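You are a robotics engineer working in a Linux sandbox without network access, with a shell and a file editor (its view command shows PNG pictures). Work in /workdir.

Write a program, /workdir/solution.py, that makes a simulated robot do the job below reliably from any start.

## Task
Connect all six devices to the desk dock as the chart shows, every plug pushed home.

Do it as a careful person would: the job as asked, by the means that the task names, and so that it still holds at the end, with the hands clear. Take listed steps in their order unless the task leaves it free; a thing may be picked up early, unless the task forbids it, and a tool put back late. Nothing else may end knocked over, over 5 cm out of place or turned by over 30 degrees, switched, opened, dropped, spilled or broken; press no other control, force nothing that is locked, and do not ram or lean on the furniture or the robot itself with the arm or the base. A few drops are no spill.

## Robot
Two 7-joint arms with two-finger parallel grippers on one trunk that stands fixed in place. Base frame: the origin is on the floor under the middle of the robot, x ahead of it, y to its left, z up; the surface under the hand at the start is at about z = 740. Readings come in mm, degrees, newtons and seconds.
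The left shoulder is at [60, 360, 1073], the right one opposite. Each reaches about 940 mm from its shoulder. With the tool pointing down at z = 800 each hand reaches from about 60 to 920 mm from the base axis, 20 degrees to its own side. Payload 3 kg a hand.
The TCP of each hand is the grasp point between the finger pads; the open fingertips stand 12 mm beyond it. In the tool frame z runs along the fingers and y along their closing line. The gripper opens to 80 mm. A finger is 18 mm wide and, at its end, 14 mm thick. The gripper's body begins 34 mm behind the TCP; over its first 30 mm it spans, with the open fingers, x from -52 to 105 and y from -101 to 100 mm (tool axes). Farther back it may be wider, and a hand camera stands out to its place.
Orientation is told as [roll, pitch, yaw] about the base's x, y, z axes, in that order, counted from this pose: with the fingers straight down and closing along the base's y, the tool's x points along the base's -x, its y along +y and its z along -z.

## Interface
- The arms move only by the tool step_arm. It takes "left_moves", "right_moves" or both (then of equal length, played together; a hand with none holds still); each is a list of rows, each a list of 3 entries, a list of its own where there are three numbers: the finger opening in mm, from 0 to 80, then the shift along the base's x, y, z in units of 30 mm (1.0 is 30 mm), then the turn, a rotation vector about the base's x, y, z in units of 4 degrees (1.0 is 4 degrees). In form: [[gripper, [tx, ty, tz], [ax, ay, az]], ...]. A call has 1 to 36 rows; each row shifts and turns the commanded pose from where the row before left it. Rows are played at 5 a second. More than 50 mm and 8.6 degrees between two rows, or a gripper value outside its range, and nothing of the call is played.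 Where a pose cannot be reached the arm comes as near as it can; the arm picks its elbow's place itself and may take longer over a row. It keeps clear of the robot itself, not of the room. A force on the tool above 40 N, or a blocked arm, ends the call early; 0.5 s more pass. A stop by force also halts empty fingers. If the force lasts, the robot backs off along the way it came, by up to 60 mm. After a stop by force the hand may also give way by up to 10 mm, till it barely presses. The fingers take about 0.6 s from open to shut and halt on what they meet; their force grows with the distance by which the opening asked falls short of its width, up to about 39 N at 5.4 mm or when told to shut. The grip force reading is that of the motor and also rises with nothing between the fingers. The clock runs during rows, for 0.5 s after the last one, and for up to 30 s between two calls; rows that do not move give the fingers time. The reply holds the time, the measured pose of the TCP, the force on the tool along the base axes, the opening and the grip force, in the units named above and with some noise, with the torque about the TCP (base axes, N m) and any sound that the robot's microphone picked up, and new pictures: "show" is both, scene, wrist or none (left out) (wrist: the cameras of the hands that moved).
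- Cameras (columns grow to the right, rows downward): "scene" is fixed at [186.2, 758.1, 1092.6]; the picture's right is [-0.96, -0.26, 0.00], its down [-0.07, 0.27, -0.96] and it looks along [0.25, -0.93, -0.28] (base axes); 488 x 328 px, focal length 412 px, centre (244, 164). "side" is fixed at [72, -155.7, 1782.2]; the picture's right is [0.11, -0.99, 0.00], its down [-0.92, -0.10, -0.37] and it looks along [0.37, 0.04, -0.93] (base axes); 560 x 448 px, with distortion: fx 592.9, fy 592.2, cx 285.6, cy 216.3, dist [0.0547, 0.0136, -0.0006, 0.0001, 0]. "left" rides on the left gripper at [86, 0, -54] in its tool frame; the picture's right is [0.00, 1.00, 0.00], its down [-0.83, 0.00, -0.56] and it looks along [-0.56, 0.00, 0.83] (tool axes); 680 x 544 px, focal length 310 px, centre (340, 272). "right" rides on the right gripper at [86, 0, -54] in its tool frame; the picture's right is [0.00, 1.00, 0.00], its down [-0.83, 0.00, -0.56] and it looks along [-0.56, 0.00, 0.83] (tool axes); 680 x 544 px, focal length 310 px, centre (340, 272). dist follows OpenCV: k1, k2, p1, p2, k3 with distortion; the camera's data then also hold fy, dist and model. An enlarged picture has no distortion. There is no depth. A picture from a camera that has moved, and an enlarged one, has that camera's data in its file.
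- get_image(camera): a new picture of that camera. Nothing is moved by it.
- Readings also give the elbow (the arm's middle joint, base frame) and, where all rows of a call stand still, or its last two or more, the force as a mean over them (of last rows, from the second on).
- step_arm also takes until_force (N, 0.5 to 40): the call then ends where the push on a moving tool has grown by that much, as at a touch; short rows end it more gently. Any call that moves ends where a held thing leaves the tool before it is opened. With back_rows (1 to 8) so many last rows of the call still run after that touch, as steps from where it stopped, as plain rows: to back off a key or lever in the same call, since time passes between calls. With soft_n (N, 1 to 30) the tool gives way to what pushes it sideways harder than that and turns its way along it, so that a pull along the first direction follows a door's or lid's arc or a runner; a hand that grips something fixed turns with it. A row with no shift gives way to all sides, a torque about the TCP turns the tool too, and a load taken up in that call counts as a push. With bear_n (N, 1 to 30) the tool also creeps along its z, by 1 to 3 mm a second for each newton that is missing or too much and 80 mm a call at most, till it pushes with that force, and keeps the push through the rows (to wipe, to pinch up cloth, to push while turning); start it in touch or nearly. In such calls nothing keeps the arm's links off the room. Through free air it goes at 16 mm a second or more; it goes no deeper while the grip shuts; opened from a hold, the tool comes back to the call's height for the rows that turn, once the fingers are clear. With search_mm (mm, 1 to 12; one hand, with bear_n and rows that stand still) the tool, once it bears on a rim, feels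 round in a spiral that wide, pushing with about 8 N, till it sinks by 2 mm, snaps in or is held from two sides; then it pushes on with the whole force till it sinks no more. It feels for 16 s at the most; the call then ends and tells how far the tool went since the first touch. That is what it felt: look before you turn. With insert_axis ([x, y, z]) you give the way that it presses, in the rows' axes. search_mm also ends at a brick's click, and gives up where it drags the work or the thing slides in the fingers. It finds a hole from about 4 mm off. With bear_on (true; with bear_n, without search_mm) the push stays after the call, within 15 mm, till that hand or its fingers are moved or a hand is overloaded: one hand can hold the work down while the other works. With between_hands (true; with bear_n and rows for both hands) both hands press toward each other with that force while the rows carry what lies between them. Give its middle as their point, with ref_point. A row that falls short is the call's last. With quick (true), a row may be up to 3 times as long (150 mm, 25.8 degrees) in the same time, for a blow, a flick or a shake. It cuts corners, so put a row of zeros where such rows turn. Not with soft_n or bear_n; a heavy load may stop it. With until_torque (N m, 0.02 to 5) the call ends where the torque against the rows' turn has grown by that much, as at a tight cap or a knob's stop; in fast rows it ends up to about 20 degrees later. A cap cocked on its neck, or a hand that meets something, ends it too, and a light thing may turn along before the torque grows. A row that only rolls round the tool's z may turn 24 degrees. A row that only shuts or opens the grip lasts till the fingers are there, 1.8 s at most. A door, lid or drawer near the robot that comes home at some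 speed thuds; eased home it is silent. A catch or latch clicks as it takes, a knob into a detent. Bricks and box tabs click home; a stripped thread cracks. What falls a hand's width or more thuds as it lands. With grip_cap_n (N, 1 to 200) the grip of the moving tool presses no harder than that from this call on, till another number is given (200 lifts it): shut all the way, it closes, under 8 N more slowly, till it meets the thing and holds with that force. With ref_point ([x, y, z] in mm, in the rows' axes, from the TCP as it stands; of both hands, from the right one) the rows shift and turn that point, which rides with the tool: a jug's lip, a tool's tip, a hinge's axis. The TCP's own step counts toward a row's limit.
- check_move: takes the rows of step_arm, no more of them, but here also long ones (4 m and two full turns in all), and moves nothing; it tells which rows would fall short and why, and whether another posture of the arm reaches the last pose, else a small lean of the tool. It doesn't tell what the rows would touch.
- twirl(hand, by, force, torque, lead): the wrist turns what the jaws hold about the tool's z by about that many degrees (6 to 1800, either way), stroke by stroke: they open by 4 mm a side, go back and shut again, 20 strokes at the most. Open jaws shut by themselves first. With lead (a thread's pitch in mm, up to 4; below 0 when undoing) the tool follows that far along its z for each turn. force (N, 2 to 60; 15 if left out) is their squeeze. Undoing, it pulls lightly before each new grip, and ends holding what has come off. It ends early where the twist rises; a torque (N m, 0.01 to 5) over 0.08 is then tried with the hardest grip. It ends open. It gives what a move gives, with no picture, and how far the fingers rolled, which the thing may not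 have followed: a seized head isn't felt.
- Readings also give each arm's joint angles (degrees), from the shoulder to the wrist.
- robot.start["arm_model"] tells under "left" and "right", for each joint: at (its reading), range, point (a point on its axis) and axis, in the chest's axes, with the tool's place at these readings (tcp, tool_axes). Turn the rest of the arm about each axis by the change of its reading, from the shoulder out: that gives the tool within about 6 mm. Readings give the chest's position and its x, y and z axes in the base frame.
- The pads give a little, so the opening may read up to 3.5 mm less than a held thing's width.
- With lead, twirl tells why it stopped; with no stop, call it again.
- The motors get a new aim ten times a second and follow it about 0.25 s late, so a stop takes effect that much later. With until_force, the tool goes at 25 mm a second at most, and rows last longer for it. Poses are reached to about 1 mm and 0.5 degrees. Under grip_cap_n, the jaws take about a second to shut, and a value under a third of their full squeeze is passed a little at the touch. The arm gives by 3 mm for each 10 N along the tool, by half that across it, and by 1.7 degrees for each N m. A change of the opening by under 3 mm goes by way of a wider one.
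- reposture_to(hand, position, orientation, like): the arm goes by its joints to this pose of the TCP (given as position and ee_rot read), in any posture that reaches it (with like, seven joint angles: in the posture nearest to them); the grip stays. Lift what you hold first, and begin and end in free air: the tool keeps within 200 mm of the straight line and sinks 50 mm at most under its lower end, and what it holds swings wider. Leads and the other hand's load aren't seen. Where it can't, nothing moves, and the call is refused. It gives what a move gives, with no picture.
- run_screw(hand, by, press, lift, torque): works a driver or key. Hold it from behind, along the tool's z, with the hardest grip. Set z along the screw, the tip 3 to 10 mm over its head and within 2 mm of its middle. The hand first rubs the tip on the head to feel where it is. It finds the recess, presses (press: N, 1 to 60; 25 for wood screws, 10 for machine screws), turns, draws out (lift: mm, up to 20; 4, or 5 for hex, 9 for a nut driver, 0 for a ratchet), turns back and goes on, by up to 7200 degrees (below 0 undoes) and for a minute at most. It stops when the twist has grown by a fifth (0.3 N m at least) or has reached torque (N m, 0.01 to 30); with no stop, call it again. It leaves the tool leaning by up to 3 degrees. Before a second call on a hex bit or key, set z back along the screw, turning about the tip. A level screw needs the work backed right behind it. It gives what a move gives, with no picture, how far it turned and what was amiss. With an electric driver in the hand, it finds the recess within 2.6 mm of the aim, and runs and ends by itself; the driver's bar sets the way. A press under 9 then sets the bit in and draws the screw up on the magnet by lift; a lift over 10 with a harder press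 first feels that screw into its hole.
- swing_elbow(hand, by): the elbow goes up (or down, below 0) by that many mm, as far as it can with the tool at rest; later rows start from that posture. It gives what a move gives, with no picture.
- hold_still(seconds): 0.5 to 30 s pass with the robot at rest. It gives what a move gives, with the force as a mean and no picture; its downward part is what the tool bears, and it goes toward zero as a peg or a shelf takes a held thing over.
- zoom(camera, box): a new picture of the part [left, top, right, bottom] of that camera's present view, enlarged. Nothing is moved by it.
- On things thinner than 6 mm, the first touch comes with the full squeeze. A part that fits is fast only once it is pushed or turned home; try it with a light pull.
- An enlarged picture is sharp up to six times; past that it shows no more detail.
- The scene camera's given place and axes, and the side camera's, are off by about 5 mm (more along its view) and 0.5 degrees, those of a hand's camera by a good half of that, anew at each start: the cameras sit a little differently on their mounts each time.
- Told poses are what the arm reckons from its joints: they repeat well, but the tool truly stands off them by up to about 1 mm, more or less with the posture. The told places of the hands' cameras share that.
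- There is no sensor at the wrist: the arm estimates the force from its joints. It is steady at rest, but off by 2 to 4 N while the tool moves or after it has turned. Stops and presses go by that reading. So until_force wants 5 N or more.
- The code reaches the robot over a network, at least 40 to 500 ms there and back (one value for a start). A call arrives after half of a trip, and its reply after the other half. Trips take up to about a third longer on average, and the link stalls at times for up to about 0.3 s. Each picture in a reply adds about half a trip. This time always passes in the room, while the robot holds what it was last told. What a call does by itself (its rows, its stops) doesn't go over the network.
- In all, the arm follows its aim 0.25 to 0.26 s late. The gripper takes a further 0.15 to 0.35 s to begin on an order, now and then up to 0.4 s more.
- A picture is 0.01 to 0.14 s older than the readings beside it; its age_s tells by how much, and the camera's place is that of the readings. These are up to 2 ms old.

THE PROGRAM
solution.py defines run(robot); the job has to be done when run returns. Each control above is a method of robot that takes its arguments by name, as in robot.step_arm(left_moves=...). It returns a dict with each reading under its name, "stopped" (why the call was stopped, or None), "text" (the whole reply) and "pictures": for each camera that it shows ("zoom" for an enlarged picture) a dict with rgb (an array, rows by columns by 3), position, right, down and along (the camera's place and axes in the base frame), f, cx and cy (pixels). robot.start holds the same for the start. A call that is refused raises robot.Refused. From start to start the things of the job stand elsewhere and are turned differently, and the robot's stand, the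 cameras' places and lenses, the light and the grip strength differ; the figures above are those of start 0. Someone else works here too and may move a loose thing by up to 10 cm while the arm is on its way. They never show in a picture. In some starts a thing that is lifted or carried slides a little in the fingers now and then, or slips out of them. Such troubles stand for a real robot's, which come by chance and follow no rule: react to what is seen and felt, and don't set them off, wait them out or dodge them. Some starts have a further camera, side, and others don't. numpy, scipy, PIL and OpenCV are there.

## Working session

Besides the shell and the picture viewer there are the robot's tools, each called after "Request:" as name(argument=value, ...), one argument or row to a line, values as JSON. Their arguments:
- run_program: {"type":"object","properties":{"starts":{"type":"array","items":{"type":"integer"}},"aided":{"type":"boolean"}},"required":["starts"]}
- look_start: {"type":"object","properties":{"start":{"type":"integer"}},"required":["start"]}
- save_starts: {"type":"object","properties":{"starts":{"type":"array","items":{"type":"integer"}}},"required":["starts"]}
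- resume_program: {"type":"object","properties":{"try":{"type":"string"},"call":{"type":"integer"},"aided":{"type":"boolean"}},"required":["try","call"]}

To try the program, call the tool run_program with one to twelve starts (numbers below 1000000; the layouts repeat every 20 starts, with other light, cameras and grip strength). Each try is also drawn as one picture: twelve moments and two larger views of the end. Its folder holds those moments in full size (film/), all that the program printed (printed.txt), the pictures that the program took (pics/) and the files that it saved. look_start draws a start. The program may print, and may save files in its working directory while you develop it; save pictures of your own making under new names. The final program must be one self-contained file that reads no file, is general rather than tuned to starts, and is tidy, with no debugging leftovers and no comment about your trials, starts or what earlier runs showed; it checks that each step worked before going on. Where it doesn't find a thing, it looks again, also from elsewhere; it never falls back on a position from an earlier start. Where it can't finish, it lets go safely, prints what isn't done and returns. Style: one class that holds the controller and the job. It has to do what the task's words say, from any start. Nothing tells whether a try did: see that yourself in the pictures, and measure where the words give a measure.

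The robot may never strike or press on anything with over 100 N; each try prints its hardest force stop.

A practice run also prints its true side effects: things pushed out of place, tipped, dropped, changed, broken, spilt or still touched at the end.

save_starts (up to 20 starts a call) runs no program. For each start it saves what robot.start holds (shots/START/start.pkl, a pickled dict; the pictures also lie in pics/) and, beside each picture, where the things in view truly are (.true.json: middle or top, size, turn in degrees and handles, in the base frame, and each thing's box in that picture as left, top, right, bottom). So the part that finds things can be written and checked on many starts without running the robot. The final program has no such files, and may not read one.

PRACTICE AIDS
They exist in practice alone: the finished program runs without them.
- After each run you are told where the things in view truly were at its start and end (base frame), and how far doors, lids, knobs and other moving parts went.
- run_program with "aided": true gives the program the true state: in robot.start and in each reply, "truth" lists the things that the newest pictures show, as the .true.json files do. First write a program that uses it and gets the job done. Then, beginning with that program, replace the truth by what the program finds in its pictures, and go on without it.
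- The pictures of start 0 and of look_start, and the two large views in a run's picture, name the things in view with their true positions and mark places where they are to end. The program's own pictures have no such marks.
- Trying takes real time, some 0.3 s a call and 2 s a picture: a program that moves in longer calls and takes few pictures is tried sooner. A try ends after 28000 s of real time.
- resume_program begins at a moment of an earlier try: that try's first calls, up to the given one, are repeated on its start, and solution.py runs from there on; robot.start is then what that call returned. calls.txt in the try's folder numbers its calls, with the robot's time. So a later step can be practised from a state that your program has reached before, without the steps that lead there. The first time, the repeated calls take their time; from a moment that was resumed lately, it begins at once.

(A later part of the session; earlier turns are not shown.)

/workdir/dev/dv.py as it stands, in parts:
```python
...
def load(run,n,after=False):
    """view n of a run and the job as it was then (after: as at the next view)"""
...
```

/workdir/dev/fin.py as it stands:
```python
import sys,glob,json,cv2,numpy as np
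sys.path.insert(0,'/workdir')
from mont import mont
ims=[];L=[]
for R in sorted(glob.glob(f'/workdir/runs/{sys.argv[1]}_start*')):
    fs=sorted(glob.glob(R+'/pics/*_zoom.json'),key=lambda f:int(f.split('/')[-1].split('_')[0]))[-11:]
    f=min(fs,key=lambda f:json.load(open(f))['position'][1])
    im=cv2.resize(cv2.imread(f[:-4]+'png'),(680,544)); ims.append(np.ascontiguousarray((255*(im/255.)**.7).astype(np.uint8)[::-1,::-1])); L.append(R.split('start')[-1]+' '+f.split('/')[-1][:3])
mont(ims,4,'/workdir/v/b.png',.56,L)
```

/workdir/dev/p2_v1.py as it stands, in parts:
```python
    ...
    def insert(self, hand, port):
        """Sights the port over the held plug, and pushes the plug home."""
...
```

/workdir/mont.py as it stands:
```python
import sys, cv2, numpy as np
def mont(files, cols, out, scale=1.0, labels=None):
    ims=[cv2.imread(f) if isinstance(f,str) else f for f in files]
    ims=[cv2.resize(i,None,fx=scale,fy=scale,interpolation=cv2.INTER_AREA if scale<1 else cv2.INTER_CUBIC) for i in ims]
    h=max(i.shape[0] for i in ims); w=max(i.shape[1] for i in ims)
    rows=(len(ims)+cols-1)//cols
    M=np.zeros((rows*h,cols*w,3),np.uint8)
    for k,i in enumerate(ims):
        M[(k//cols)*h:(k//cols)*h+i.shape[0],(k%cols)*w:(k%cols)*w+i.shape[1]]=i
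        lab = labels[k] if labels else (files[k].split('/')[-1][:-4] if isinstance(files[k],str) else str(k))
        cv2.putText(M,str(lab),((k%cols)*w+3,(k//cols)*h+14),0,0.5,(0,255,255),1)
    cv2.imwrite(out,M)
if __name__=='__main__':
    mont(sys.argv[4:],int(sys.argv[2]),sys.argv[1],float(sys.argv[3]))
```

Request:
run_program(
  starts=[20405,21425,22416,23411,24415,25400,26407,27409,28412,29413,30406,31410],
)

```text
start 20405: the program ran to its end; ended at 588 s after 371 calls; force stops 2, the hardest at 40 N; side effects: none; picture: runs/045_start20405/film.png
truly, at the start (base frame, mm): yellow lead middle [410.0, 133.0, 743.0]; yellow plug middle [527.0, -58.0, 747.0], turned -93.0 degrees; yellow plug middle [544.0, 313.0, 747.0], turned -93.0 degrees; blue lead middle [333.0, 75.0, 742.0]; blue plug middle [397.0, -60.0, 745.0], turned -104.0 degrees; blue plug middle [452.0, 164.0, 745.0], turned -104.0 degrees; black lead middle [503.0, 96.0, 744.0]; black plug middle [538.0, 35.0, 745.0], turned -90.0 degrees; green lead middle [431.0, -208.0, 746.0]; green plug middle [502.0, -169.0, 746.0], turned -96.0 degrees; green plug middle [491.0, -264.0, 746.0], turned -99.0 degrees; red lead middle [388.0, -234.0, 743.0]; red plug middle [468.0, -109.0, 745.0], turned -83.0 degrees; red plug middle [493.0, -334.0, 746.0], turned -82.0 degrees; white lead middle [467.0, -318.0, 742.0]; white plug middle [551.0, -111.0, 745.0], turned -81.0 degrees
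truly, at the end (base frame, mm): yellow lead middle [477.0, 153.0, 749.0]; yellow plug middle [595.0, -41.0, 768.0], turned -90.0 degrees; yellow plug middle [595.0, 310.0, 768.0], turned -90.0 degrees; blue lead middle [490.0, 106.0, 752.0]; blue plug middle [593.0, -3.0, 768.0], turned -90.0 degrees; blue plug middle [578.0, 219.0, 768.0], turned -90.0 degrees; black lead middle [524.0, 85.0, 751.0]; black plug middle [593.0, 35.0, 768.0], turned -90.0 degrees; green lead middle [531.0, -197.0, 762.0]; green plug middle [595.0, -155.0, 768.0], turned -90.0 degrees; green plug middle [600.0, -240.0, 768.0], turned -90.0 degrees; red lead middle [504.0, -231.0, 753.0]; red plug middle [592.0, -117.0, 768.0], turned -90.0 degrees; red plug middle [602.0, -348.0, 768.0], turned -90.0 degrees; white lead middle [477.0, -285.0, 750.0]; white plug middle [593.0, -79.0, 768.0], turned -90.0 degrees

start 21425: the program ran to its end; ended at 633 s after 395 calls; force stops 1, the hardest at 40 N; side effects: none; picture: runs/045_start21425/film.png
truly, at the start (base frame, mm): yellow lead middle [410.0, 133.0, 743.0]; yellow plug middle [527.0, -58.0, 747.0], turned -93.0 degrees; yellow plug middle [544.0, 313.0, 747.0], turned -93.0 degrees; blue lead middle [333.0, 75.0, 742.0]; blue plug middle [397.0, -60.0, 745.0], turned -104.0 degrees; blue plug middle [452.0, 164.0, 745.0], turned -104.0 degrees; black lead middle [503.0, 96.0, 744.0]; black plug middle [538.0, 35.0, 745.0], turned -90.0 degrees; green lead middle [431.0, -208.0, 746.0]; green plug middle [502.0, -169.0, 746.0], turned -96.0 degrees; green plug middle [491.0, -264.0, 746.0], turned -99.0 degrees; red lead middle [388.0, -234.0, 743.0]; red plug middle [468.0, -109.0, 745.0],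 turned -83.0 degrees; red plug middle [493.0, -334.0, 746.0], turned -82.0 degrees; white lead middle [467.0, -318.0, 742.0]; white plug middle [551.0, -111.0, 745.0], turned -81.0 degrees
truly, at the end (base frame, mm): yellow lead middle [477.0, 153.0, 749.0]; yellow plug middle [595.0, -41.0, 768.0], turned -90.0 degrees; yellow plug middle [595.0, 310.0, 768.0], turned -90.0 degrees; blue lead middle [490.0, 105.0, 753.0]; blue plug middle [593.0, -3.0, 768.0], turned -90.0 degrees; blue plug middle [578.0, 219.0, 768.0], turned -90.0 degrees; black lead middle [524.0, 85.0, 751.0]; black plug middle [593.0, 35.0, 768.0], turned -90.0 degrees; green lead middle [531.0, -198.0, 763.0]; green plug middle [595.0, -155.0, 768.0], turned -90.0 degrees; green plug middle [600.0, -240.0, 768.0], turned -89.0 degrees; red lead middle [505.0, -232.0, 753.0]; red plug middle [592.0, -117.0, 768.0], turned -90.0 degrees; red plug middle [602.0, -348.0, 768.0], turned -90.0 degrees; white lead middle [477.0, -288.0, 750.0]; white plug middle [593.0, -79.0, 768.0], turned -90.0 degrees

start 22416: the program ran to its end; ended at 580 s after 367 calls; force stops 0; side effects: none; picture: runs/045_start22416/film.png
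truly, at the start (base frame, mm): yellow lead middle [370.0, 75.0, 736.0]; yellow plug middle [499.0, -108.0, 747.0], turned -89.0 degrees; yellow plug middle [492.0, 263.0, 747.0], turned -89.0 degrees; blue lead middle [516.0, 110.0, 742.0]; blue plug middle [614.0, -2.0, 745.0], turned -87.0 degrees; blue plug middle [606.0, 229.0, 745.0], turned -88.0 degrees; black lead middle [523.0, 82.0, 746.0]; black plug middle [546.0, 13.0, 746.0], turned -102.0 degrees; green lead middle [520.0, -276.0, 743.0]; green plug middle [588.0, -233.0, 745.0], turned -92.0 degrees; green plug middle [584.0, -325.0, 745.0], turned -92.0 degrees; red lead middle [453.0, -277.0, 742.0]; red plug middle [546.0, -162.0, 745.0], turned -90.0 degrees; red plug middle [545.0, -393.0, 745.0], turned -90.0 degrees; white lead middle [456.0, -317.0, 742.0]; white plug middle [576.0, -128.0, 745.0], turned -89.0 degrees
truly, at the end (base frame, mm): yellow lead middle [518.0, 91.0, 749.0]; yellow plug middle [645.0, -91.0, 768.0], turned -90.0 degrees; yellow plug middle [645.0, 280.0, 768.0], turned -90.0 degrees; blue lead middle [541.0, 56.0, 752.0]; blue plug middle [643.0, -53.0, 768.0], turned -90.0 degrees; blue plug middle [628.0, 169.0, 768.0], turned -90.0 degrees; black lead middle [571.0, 40.0, 752.0]; black plug middle [643.0, -15.0, 768.0], turned -90.0 degrees; green lead middle [582.0, -255.0, 764.0]; green plug middle [646.0, -205.0, 768.0], turned -90.0 degrees; green plug middle [650.0, -303.0, 768.0], turned -90.0 degrees; red lead middle [555.0, -283.0, 752.0]; red plug middle [642.0, -167.0, 768.0], turned -90.0 degrees; red plug middle [652.0, -397.0, 768.0], turned -90.0 degrees; white lead middle [511.0, -310.0, 749.0]; white plug middle [643.0, -129.0, 768.0],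 turned -90.0 degrees

start 23411: the program ran to its end; ended at 641 s after 390 calls; force stops 1, the hardest at 40 N; side effects: none; picture: runs/045_start23411/film.png
truly, at the start (base frame, mm): yellow lead middle [351.0, 149.0, 742.0]; yellow plug middle [480.0, -35.0, 747.0], turned -89.0 degrees; yellow plug middle [474.0, 336.0, 747.0], turned -89.0 degrees; blue lead middle [380.0, 112.0, 742.0]; blue plug middle [476.0, -3.0, 745.0], turned -91.0 degrees; blue plug middle [475.0, 228.0, 745.0], turned -89.0 degrees; black lead middle [405.0, 113.0, 744.0]; black plug middle [431.0, 46.0, 745.0], turned -99.0 degrees; green lead middle [421.0, -199.0, 743.0]; green plug middle [490.0, -157.0, 745.0], turned -94.0 degrees; green plug middle [484.0, -249.0, 745.0], turned -94.0 degrees; red lead middle [350.0, -237.0, 742.0]; red plug middle [413.0, -103.0, 745.0], turned -76.0 degrees; red plug middle [467.0, -328.0, 745.0], turned -76.0 degrees; white lead middle [339.0, -292.0, 743.0]; white plug middle [496.0, -115.0, 745.0], turned -98.0 degrees
truly, at the end (base frame, mm): yellow lead middle [417.0, 135.0, 749.0]; yellow plug middle [545.0, -50.0, 768.0], turned -90.0 degrees; yellow plug middle [545.0, 322.0, 768.0], turned -90.0 degrees; blue lead middle [441.0, 95.0, 751.0]; blue plug middle [543.0, -12.0, 767.0], turned -90.0 degrees; blue plug middle [528.0, 207.0, 768.0], turned -90.0 degrees; black lead middle [465.0, 74.0, 752.0]; black plug middle [543.0, 26.0, 768.0], turned -90.0 degrees; green lead middle [482.0, -214.0, 764.0]; green plug middle [546.0, -164.0, 768.0], turned -90.0 degrees; green plug middle [550.0, -262.0, 768.0], turned -90.0 degrees; red lead middle [457.0, -236.0, 752.0]; red plug middle [542.0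, -126.0, 768.0], turned -90.0 degrees; red plug middle [552.0, -358.0, 768.0], turned -90.0 degrees; white lead middle [402.0, -276.0, 749.0]; white plug middle [543.0, -88.0, 768.0], turned -90.0 degrees
523 s: the fingers did not close on the white plug alone

start 24415: the program ran to its end; ended at 540 s after 335 calls; force stops 0; side effects: none; picture: runs/045_start24415/film.png
truly, at the start (base frame, mm): yellow lead middle [465.0, 45.0, 742.0]; yellow plug middle [590.0, -141.0, 747.0], turned -90.0 degrees; yellow plug middle [590.0, 230.0, 747.0], turned -90.0 degrees; blue lead middle [494.0, 13.0, 742.0]; blue plug middle [588.0, -103.0, 745.0], turned -90.0 degrees; blue plug middle [588.0, 128.0, 745.0], turned -90.0 degrees; black lead middle [523.0, -9.0, 744.0]; black plug middle [563.0, -68.0, 745.0], turned -86.0 degrees; green lead middle [506.0, -334.0, 743.0]; green plug middle [579.0, -301.0, 745.0], turned -100.0 degrees; green plug middle [563.0, -391.0, 745.0], turned -100.0 degrees; red lead middle [482.0, -332.0, 742.0]; red plug middle [570.0, -213.0, 745.0], turned -88.0 degrees; red plug middle [579.0, -444.0, 745.0], turned -88.0 degrees; white lead middle [451.0, -359.0, 742.0]; white plug middle [579.0, -175.0, 745.0], turned -91.0 degrees
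truly, at the end (base frame, mm): yellow lead middle [520.0, 54.0, 748.0]; yellow plug middle [645.0, -134.0, 768.0], turned -90.0 degrees; yellow plug middle [645.0, 246.0, 768.0], turned -90.0 degrees; blue lead middle [541.0, 17.0, 752.0]; blue plug middle [643.0, -96.0, 768.0], turned -90.0 degrees; blue plug middle [626.0, 138.0, 768.0], turned -89.0 degrees; black lead middle [567.0, -12.0, 752.0]; black plug middle [643.0, -58.0, 768.0], turned -90.0 degrees; green lead middle [582.0, -291.0, 763.0]; green plug middle [646.0, -248.0, 768.0], turned -90.0 degrees; green plug middle [650.0, -338.0, 768.0], turned -90.0 degrees; red lead middle [554.0, -322.0, 752.0]; red plug middle [642.0, -209.0, 768.0], turned -90.0 degrees; red plug middle [652.0, -432.0, 768.0], turned -90.0 degrees; white lead middle [510.0, -351.0, 749.0]; white plug middle [643.0, -171.0, 768.0], turned -90.0 degrees

start 25400: the program ran to its end; ended at 525 s after 325 calls; force stops 0; side effects: none; picture: runs/045_start25400/film.png
truly, at the start (base frame, mm): yellow lead middle [311.0, 77.0, 742.0]; yellow plug middle [458.0, -92.0, 747.0], turned -83.0 degrees; yellow plug middle [413.0, 276.0, 747.0], turned -83.0 degrees; blue lead middle [376.0, 76.0, 743.0]; blue plug middle [461.0, -43.0, 745.0], turned -93.0 degrees; blue plug middle [480.0, 187.0, 745.0], turned -92.0 degrees; black lead middle [393.0, 82.0, 745.0]; black plug middle [422.0, 22.0, 745.0], turned -96.0 degrees; green lead middle [381.0, -279.0, 745.0]; green plug middle [421.0, -212.0, 746.0], turned -68.0 degrees; green plug middle [461.0, -286.0, 745.0], turned -61.0 degrees; red lead middle [394.0, -285.0, 742.0]; red plug middle [496.0, -178.0, 745.0], turned -93.0 degrees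; red plug middle [478.0, -408.0, 745.0], turned -95.0 degrees; white lead middle [331.0, -312.0, 742.0]; white plug middle [459.0, -129.0, 745.0], turned -91.0 degrees
truly, at the end (base frame, mm): yellow lead middle [421.0, 99.0, 748.0]; yellow plug middle [545.0, -91.0, 768.0], turned -90.0 degrees; yellow plug middle [545.0, 294.0, 768.0], turned -90.0 degrees; blue lead middle [444.0, 51.0, 754.0]; blue plug middle [543.0, -53.0, 768.0], turned -90.0 degrees; blue plug middle [528.0, 181.0, 768.0], turned -90.0 degrees; black lead middle [465.0, 42.0, 751.0]; black plug middle [543.0, -15.0, 768.0], turned -90.0 degrees; green lead middle [482.0, -252.0, 763.0]; green plug middle [545.0, -205.0, 768.0], turned -90.0 degrees; green plug middle [551.0, -297.0, 768.0], turned -90.0 degrees; red lead middle [456.0, -285.0, 752.0]; red plug middle [542.0, -167.0, 768.0], turned -90.0 degrees; red plug middle [552.0, -402.0, 768.0], turned -90.0 degrees; white lead middle [413.0, -311.0, 749.0]; white plug middle [543.0, -129.0, 768.0], turned -90.0 degrees

start 26407: the program ran to its end; ended at 616 s after 332 calls; force stops 2, the hardest at 40 N; side effects: none; picture: runs/045_start26407/film.png
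truly, at the start (base frame, mm): yellow lead middle [274.0, 212.0, 740.0]; yellow plug middle [341.0, -2.0, 747.0], turned -106.0 degrees; yellow plug middle [446.0, 354.0, 747.0], turned -106.0 degrees; blue lead middle [393.0, 163.0, 742.0]; blue plug middle [488.0, 47.0, 745.0], turned -90.0 degrees; blue plug middle [488.0, 278.0, 745.0], turned -90.0 degrees; black lead middle [450.0, 138.0, 744.0]; black plug middle [488.0, 79.0, 745.0], turned -87.0 degrees; green lead middle [376.0, -174.0, 743.0]; green plug middle [438.0, -122.0, 745.0], turned -85.0 degrees; green plug middle [446.0, -214.0, 745.0], turned -85.0 degrees; red lead middle [374.0, -182.0, 742.0]; red plug middle [480.0, -79.0, 745.0], turned -97.0 degrees; red plug middle [452.0, -308.0, 745.0], turned -97.0 degrees; white lead middle [318.0, -233.0, 742.0]; white plug middle [425.0, -36.0, 745.0], turned -85.0 degrees
truly, at the end (base frame, mm): yellow lead middle [416.0, 185.0, 749.0]; yellow plug middle [545.0, 5.0, 768.0], turned -90.0 degrees; yellow plug middle [545.0, 370.0, 768.0], turned -90.0 degrees; blue lead middle [441.0, 152.0, 752.0]; blue plug middle [543.0, 43.0, 768.0], turned -90.0 degrees; blue plug middle [528.0, 266.0, 768.0], turned -89.0 degrees; black lead middle [471.0, 130.0, 751.0]; black plug middle [543.0, 81.0, 768.0], turned -90.0 degrees; green lead middle [481.0, -154.0, 764.0]; green plug middle [545.0, -109.0, 768.0], turned -90.0 degrees; green plug middle [550.0, -197.0, 768.0], turned -90.0 degrees; red lead middle [456.0, -188.0, 752.0]; red plug middle [542.0, -71.0, 768.0], turned -90.0 degrees; red plug middle [552.0, -304.0, 768.0], turned -90.0 degrees; white lead middle [411.0, -214.0, 749.0]; white plug middle [543.0, -32.0, 768.0], turned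 -90.0 degrees

start 27409: the program ran to its end; ended at 533 s after 332 calls; force stops 0; side effects: none; picture: runs/045_start27409/film.png
truly, at the start (base frame, mm): yellow lead middle [297.0, 126.0, 742.0]; yellow plug middle [422.0, -60.0, 747.0], turned -90.0 degrees; yellow plug middle [422.0, 311.0, 747.0], turned -90.0 degrees; blue lead middle [346.0, 124.0, 742.0]; blue plug middle [408.0, -12.0, 745.0], turned -105.0 degrees; blue plug middle [467.0, 212.0, 745.0], turned -105.0 degrees; black lead middle [393.0, 98.0, 744.0]; black plug middle [426.0, 35.0, 745.0], turned -92.0 degrees; green lead middle [388.0, -189.0, 743.0]; green plug middle [457.0, -149.0, 745.0], turned -95.0 degrees; green plug middle [450.0, -240.0, 745.0], turned -95.0 degrees; red lead middle [347.0, -236.0, 742.0]; red plug middle [419.0, -107.0, 745.0], turned -80.0 degrees; red plug middle [458.0, -335.0, 745.0], turned -80.0 degrees; white lead middle [317.0, -237.0, 742.0]; white plug middle [489.0, -80.0, 745.0], turned -103.0 degrees
truly, at the end (base frame, mm): yellow lead middle [417.0, 142.0, 749.0]; yellow plug middle [545.0, -38.0, 768.0], turned -90.0 degrees; yellow plug middle [545.0, 328.0, 768.0], turned -90.0 degrees; blue lead middle [440.0, 106.0, 753.0]; blue plug middle [543.0, 0.0, 768.0], turned -90.0 degrees; blue plug middle [528.0, 215.0, 768.0], turned -90.0 degrees; black lead middle [468.0, 83.0, 752.0]; black plug middle [543.0, 38.0, 768.0], turned -90.0 degrees; green lead middle [482.0, -199.0, 764.0]; green plug middle [545.0, -151.0, 768.0], turned -90.0 degrees; green plug middle [550.0, -245.0, 768.0], turned -90.0 degrees; red lead middle [456.0, -231.0, 752.0]; red plug middle [542.0, -113.0, 768.0], turned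 -90.0 degrees; red plug middle [552.0, -347.0, 768.0], turned -90.0 degrees; white lead middle [407.0, -265.0, 750.0]; white plug middle [543.0, -75.0, 768.0], turned -90.0 degrees

start 28412: the program ran to its end; ended at 543 s after 353 calls; force stops 0; side effects: none; picture: runs/045_start28412/film.png
truly, at the start (base frame, mm): yellow lead middle [295.0, 174.0, 742.0]; yellow plug middle [381.0, -33.0, 747.0], turned -102.0 degrees; yellow plug middle [455.0, 331.0, 747.0], turned -102.0 degrees; blue lead middle [394.0, 113.0, 742.0]; blue plug middle [488.0, -3.0, 745.0], turned -90.0 degrees; blue plug middle [488.0, 228.0, 745.0], turned -90.0 degrees; black lead middle [424.0, 100.0, 744.0]; black plug middle [458.0, 38.0, 745.0], turned -92.0 degrees; green lead middle [399.0, -225.0, 745.0]; green plug middle [471.0, -192.0, 745.0], turned -99.0 degrees; green plug middle [460.0, -273.0, 745.0], turned -93.0 degrees; red lead middle [406.0, -247.0, 744.0]; red plug middle [487.0, -132.0, 745.0], turned -93.0 degrees; red plug middle [508.0, -360.0, 745.0], turned -90.0 degrees; white lead middle [308.0, -290.0, 742.0]; white plug middle [414.0, -93.0, 745.0], turned -85.0 degrees
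truly, at the end (base frame, mm): yellow lead middle [417.0, 147.0, 749.0]; yellow plug middle [545.0, -36.0, 768.0], turned -90.0 degrees; yellow plug middle [545.0, 334.0, 768.0], turned -90.0 degrees; blue lead middle [442.0, 113.0, 752.0]; blue plug middle [543.0, 1.0, 768.0], turned -90.0 degrees; blue plug middle [528.0, 228.0, 768.0], turned -90.0 degrees; black lead middle [470.0, 86.0, 752.0]; black plug middle [543.0, 40.0, 768.0], turned -90.0 degrees; green lead middle [481.0, -194.0, 762.0]; green plug middle [545.0, -150.0, 768.0], turned -90.0 degrees; green plug middle [550.0, -233.0, 768.0], turned -90.0 degrees; red lead middle [467.0, -231.0, 760.0]; red plug middle [542.0, -112.0, 768.0], turned -90.0 degrees; red plug middle [552.0, -353.0, 768.0], turned -90.0 degrees; white lead middle [414.0, -261.0, 749.0]; white plug middle [543.0, -74.0, 768.0], turned -90.0 degrees

start 29413: the program ran to its end; ended at 530 s after 343 calls; force stops 2, the hardest at 40 N; side effects: none; picture: runs/045_start29413/film.png
truly, at the start (base frame, mm): yellow lead middle [413.0, 77.0, 742.0]; yellow plug middle [557.0, -95.0, 747.0], turned -84.0 degrees; yellow plug middle [519.0, 274.0, 747.0], turned -84.0 degrees; blue lead middle [461.0, 71.0, 742.0]; blue plug middle [551.0, -48.0, 745.0], turned -92.0 degrees; blue plug middle [560.0, 182.0, 745.0], turned -92.0 degrees; black lead middle [538.0, 57.0, 744.0]; black plug middle [571.0, -6.0, 745.0], turned -92.0 degrees; green lead middle [489.0, -241.0, 743.0]; green plug middle [569.0, -234.0, 745.0], turned -120.0 degrees; green plug middle [524.0, -314.0, 745.0], turned -120.0 degrees; red lead middle [435.0, -306.0, 743.0]; red plug middle [485.0, -167.0, 746.0], turned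 -71.0 degrees; red plug middle [562.0, -384.0, 745.0], turned -71.0 degrees; white lead middle [462.0, -321.0, 743.0]; white plug middle [579.0, -132.0, 745.0], turned -90.0 degrees
truly, at the end (base frame, mm): yellow lead middle [519.0, 103.0, 749.0]; yellow plug middle [645.0, -82.0, 768.0], turned -90.0 degrees; yellow plug middle [645.0, 294.0, 768.0], turned -90.0 degrees; blue lead middle [538.0, 55.0, 753.0]; blue plug middle [643.0, -44.0, 768.0], turned -90.0 degrees; blue plug middle [628.0, 161.0, 768.0], turned -90.0 degrees; black lead middle [566.0, 40.0, 752.0]; black plug middle [643.0, -6.0, 768.0], turned -90.0 degrees; green lead middle [581.0, -237.0, 763.0]; green plug middle [646.0, -196.0, 768.0], turned -90.0 degrees; green plug middle [650.0, -280.0, 768.0], turned -90.0 degrees; red lead middle [551.0, -267.0, 752.0]; red plug middle [641.0, -158.0, 767.0], turned -90.0 degrees; red plug middle [652.0, -373.0, 768.0], turned -90.0 degrees; white lead middle [528.0, -297.0, 749.0]; white plug middle [643.0, -120.0, 768.0], turned -90.0 degrees
65 s: the left hand was stopped: stopped in row 7 (left hand): the force on the tool passed its limit at 40 N (the readings are from after the stop); the commanded pose is now the measured one

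start 30406: the program ran to its end; ended at 587 s after 380 calls; force stops 1, the hardest at 40 N; side effects: none; picture: runs/045_start30406/film.png
truly, at the start (base frame, mm): yellow lead middle [350.0, 183.0, 742.0]; yellow plug middle [480.0, 0.0, 747.0], turned -89.0 degrees; yellow plug middle [472.0, 371.0, 747.0], turned -89.0 degrees; blue lead middle [373.0, 135.0, 742.0]; blue plug middle [498.0, 52.0, 745.0], turned -73.0 degrees; blue plug middle [429.0, 273.0, 745.0], turned -73.0 degrees; black lead middle [421.0, 157.0, 744.0]; black plug middle [457.0, 97.0, 745.0], turned -89.0 degrees; green lead middle [373.0, -149.0, 743.0]; green plug middle [449.0, -123.0, 745.0], turned -106.0 degrees; green plug middle [425.0, -211.0, 745.0], turned -106.0 degrees; red lead middle [342.0, -200.0, 743.0]; red plug middle [422.0, -85.0, 746.0], turned -90.0 degrees; red plug middle [449.0, -308.0, 745.0], turned -89.0 degrees; white lead middle [357.0, -219.0, 743.0]; white plug middle [499.0, -45.0, 745.0], turned -95.0 degrees
truly, at the end (base frame, mm): yellow lead middle [417.0, 194.0, 749.0]; yellow plug middle [545.0, 14.0, 768.0], turned -90.0 degrees; yellow plug middle [545.0, 379.0, 768.0], turned -90.0 degrees; blue lead middle [440.0, 159.0, 752.0]; blue plug middle [543.0, 52.0, 768.0], turned -90.0 degrees; blue plug middle [528.0, 271.0, 768.0], turned -90.0 degrees; black lead middle [467.0, 141.0, 751.0]; black plug middle [543.0, 90.0, 768.0], turned -90.0 degrees; green lead middle [482.0, -145.0, 763.0]; green plug middle [546.0, -100.0, 768.0], turned -90.0 degrees; green plug middle [551.0, -192.0, 768.0], turned -90.0 degrees; red lead middle [454.0, -180.0, 754.0]; red plug middle [542.0, -62.0, 768.0], turned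 -90.0 degrees; red plug middle [552.0, -292.0, 768.0], turned -90.0 degrees; white lead middle [430.0, -207.0, 750.0]; white plug middle [543.0, -24.0, 768.0], turned -90.0 degrees
202 s: the right hand falls short

start 31410: the program ran to its end; ended at 639 s after 363 calls; force stops 0; side effects: none; picture: runs/045_start31410/film.png
truly, at the start (base frame, mm): yellow lead middle [406.0, 95.0, 742.0]; yellow plug middle [581.0, -44.0, 747.0], turned -72.0 degrees; yellow plug middle [469.0, 309.0, 747.0], turned -72.0 degrees; blue lead middle [441.0, 126.0, 742.0]; blue plug middle [537.0, 12.0, 745.0], turned -89.0 degrees; blue plug middle [534.0, 243.0, 745.0], turned -89.0 degrees; black lead middle [504.0, 129.0, 744.0]; black plug middle [526.0, 62.0, 745.0], turned -102.0 degrees; green lead middle [523.0, -262.0, 743.0]; green plug middle [572.0, -199.0, 745.0], turned -72.0 degrees; green plug middle [600.0, -286.0, 745.0], turned -72.0 degrees; red lead middle [488.0, -212.0, 742.0]; red plug middle [612.0, -130.0, 745.0], turned -108.0 degrees; red plug middle [542.0, -350.0, 745.0], turned -108.0 degrees; white lead middle [416.0, -273.0, 742.0]; white plug middle [549.0, -93.0, 745.0], turned -93.0 degrees
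truly, at the end (base frame, mm): yellow lead middle [520.0, 147.0, 748.0]; yellow plug middle [645.0, -41.0, 768.0], turned -90.0 degrees; yellow plug middle [645.0, 340.0, 768.0], turned -90.0 degrees; blue lead middle [544.0, 116.0, 752.0]; blue plug middle [643.0, -3.0, 768.0], turned -90.0 degrees; blue plug middle [628.0, 240.0, 768.0], turned -89.0 degrees; black lead middle [566.0, 85.0, 753.0]; black plug middle [643.0, 35.0, 768.0], turned -90.0 degrees; green lead middle [581.0, -197.0, 763.0]; green plug middle [646.0, -155.0, 768.0], turned -90.0 degrees; green plug middle [650.0, -238.0, 768.0], turned -90.0 degrees; red lead middle [553.0, -226.0, 752.0]; red plug middle [642.0, -117.0, 768.0], turned -90.0 degrees; red plug middle [652.0, -335.0, 768.0], turned -90.0 degrees; white lead middle [513.0, -262.0, 748.0]; white plug middle [643.0, -79.0, 768.0], turned -90.0 degrees
```

```bash
cd /workdir; python dev/fin.py 045; cat > dev/fin2.py <<'E'
import sys,glob,json,cv2,numpy as np
sys.path.insert(0,'/workdir')
from mont import mont
ims=[];L=[]
for R,y in (('045_start24415',138),('041_start275',143),('045_start22416',169)):
    R='/workdir/runs/'+R
    fs=sorted(glob.glob(R+'/pics/*_zoom.json'),key=lambda f:int(f.split('/')[-1].split('_')[0]))[-11:]
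    f=min(fs,key=lambda f:abs(json.load(open(f))['position'][1]-y))
    c=json.load(open(f)); im=cv2.imread(f[:-4]+'png'); print(f,c,im.shape)
    A=np.array([c['right'],c['down'],c['along']]); q=A@(np.array([642,y,768])-c['position']); u,v=int(c['cx']+c['f']*q[0]/q[2]),int(c['cy']+c['f']*q[1]/q[2])
    im=cv2.resize(im[max(v-170,0):v+130,max(u-150,0):u+150],(680,680),interpolation=cv2.INTER_CUBIC)
    ims.append(np.ascontiguousarray((255*(im/255.)**.6).astype(np.uint8)[::-1,::-1])); L.append(R.split('start')[-1]+' '+f.split('/')[-1][:3])
mont(ims,3,'/workdir/v/c.png',.75,L)
E
python dev/fin2.py; R=runs/045_start29413; awk '$2>45 && $2<95' $R/calls.txt | tr '\n' ';'; ls $R/pics/*.png | head -22 | xargs -n1 basename | tr '\n' ' '; ls $R/film
```

```text
/workdir/runs/045_start24415/pics/353_zoom.json {'position': [592.6, 138.1, 948.1], 'right': [-0.0016, 1.0, 0.0021], 'down': [0.824, 0.0, 0.5667], 'along': [0.5667, 0.0027, -0.824], 'f': 935.7, 'cx': 344.5, 'cy': 692.1, 'age_s': 0.019} (544, 680, 3)
/workdir/runs/041_start275/pics/357_zoom.json {'position': [585.9, 143.2, 963.4], 'right': [0.0024, 1.0, 0.0018], 'down': [0.8271, -0.0029, 0.5619], 'along': [0.5619, 0.0002, -0.8271], 'f': 935.7, 'cx': 344.5, 'cy': 649.8, 'age_s': 0.021} (544, 680, 3)
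/workdir/runs/045_start22416/pics/388_zoom.json {'position': [595.2, 170.1, 948.5], 'right': [0.0014, 1.0, 0.0034], 'down': [0.8265, -0.003, 0.5631], 'along': [0.5631, 0.002, -0.8265], 'f': 935.7, 'cx': 341.5, 'cy': 695.1, 'age_s': 0.028} (544, 680, 3)
19 45.9 s step_arm;20 47.3 s step_arm;21 47.4 s get_image;22 49.9 s step_arm;23 50.0 s get_image;24 52.2 s step_arm;25 55.8 s step_arm;26 57.0 s step_arm;27 59.0 s step_arm;28 59.1 s get_image;29 60.6 s step_arm;30 60.8 s get_image;31 62.8 s step_arm;32 62.8 s get_image;33 65.3 s step_arm;34 67.5 s step_arm;35 67.6 s get_image;36 69.2 s step_arm;37 69.3 s get_image;38 70.5 s step_arm;39 70.5 s get_image;40 72.8 s step_arm;41 76.6 s step_arm;42 77.8 s step_arm;43 79.9 s step_arm;44 80.0 s get_image;45 81.5 s step_arm;46 84.2 s reposture_to;47 86.8 s reposture_to;48 89.6 s step_arm;49 89.7 s get_image;50 91.9 s step_arm;000_left.png 000_right.png 000_scene.png 000_side.png 002_left.png 003_right.png 005_left.png 006_right.png 009_left.png 010_right.png 016_left.png 026_left.png 028_left.png 035_left.png 037_left.png 039_left.png 043_left.png 045_left.png 048_left.png 054_left.png 061_right.png 067_right.png 00_0s.png
01_41s.png
02_65s.png
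03_90s.png
04_115s.png
05_145s.png
06_184s.png
07_230s.png
08_287s.png
09_356s.png
10_443s.png
11_530s.png
```

View /workdir/v/b.png

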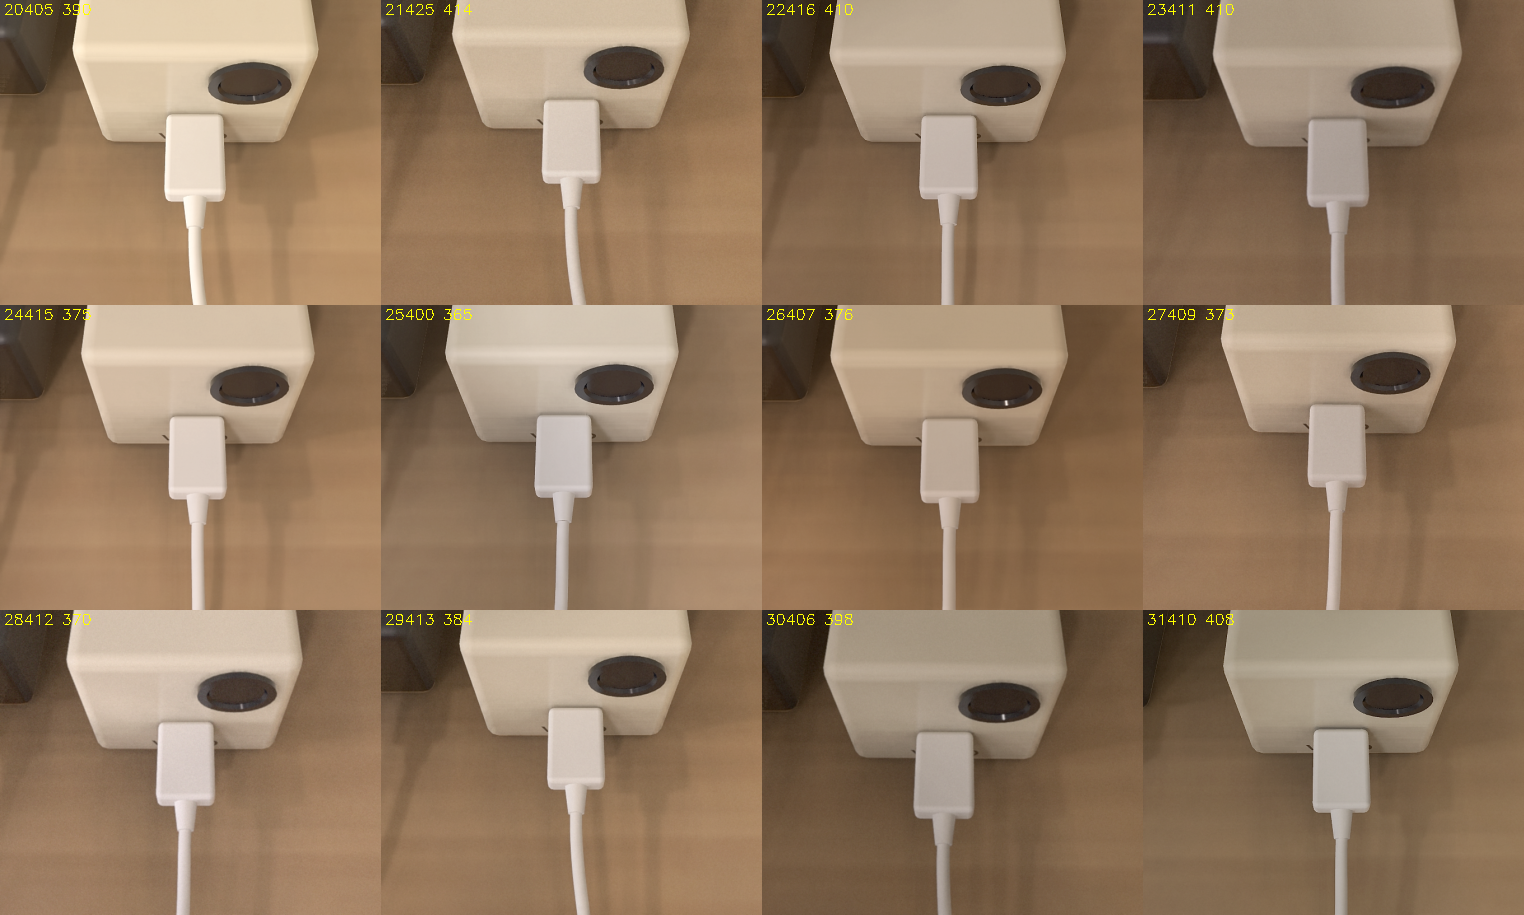

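View /workdir/v/c.png

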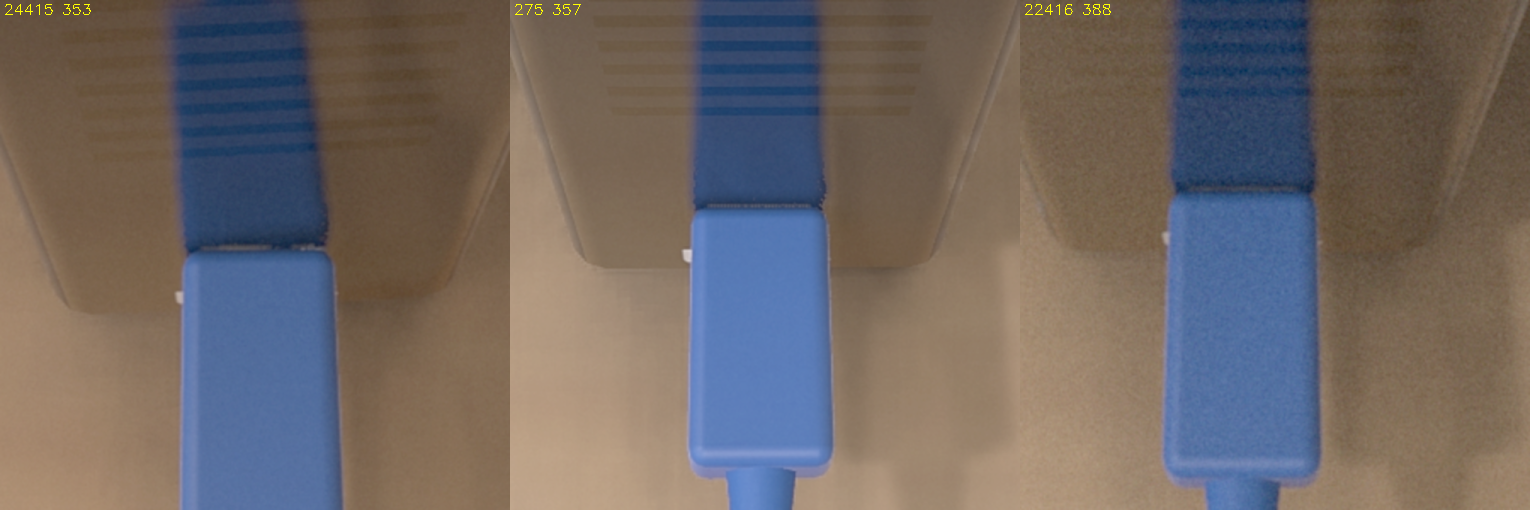

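View /workdir/runs/045_start29413/film.png

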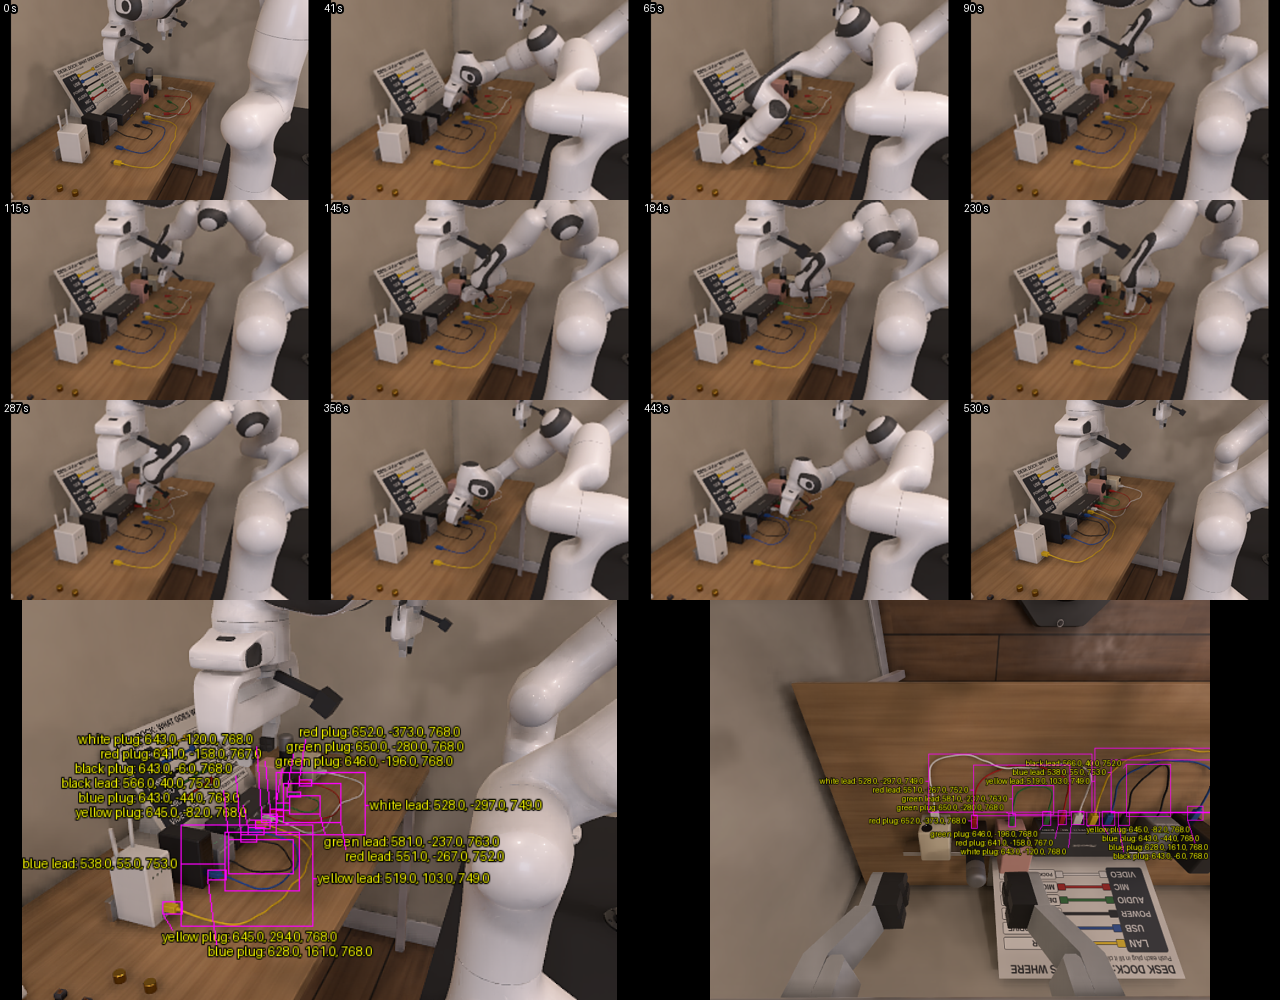

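```bash
cd /workdir; cmp solution.py runs/045_start31410/solution.py && echo "solution.py is the tested file"; grep -nE "#D|note\(|pickle|open\(|truth" solution.py; grep -c "^class " solution.py; cat runs/045_start*/printed.txt | grep -cE "Not done|Not made sure"
```

```text
solution.py is the tested file
1
0
```

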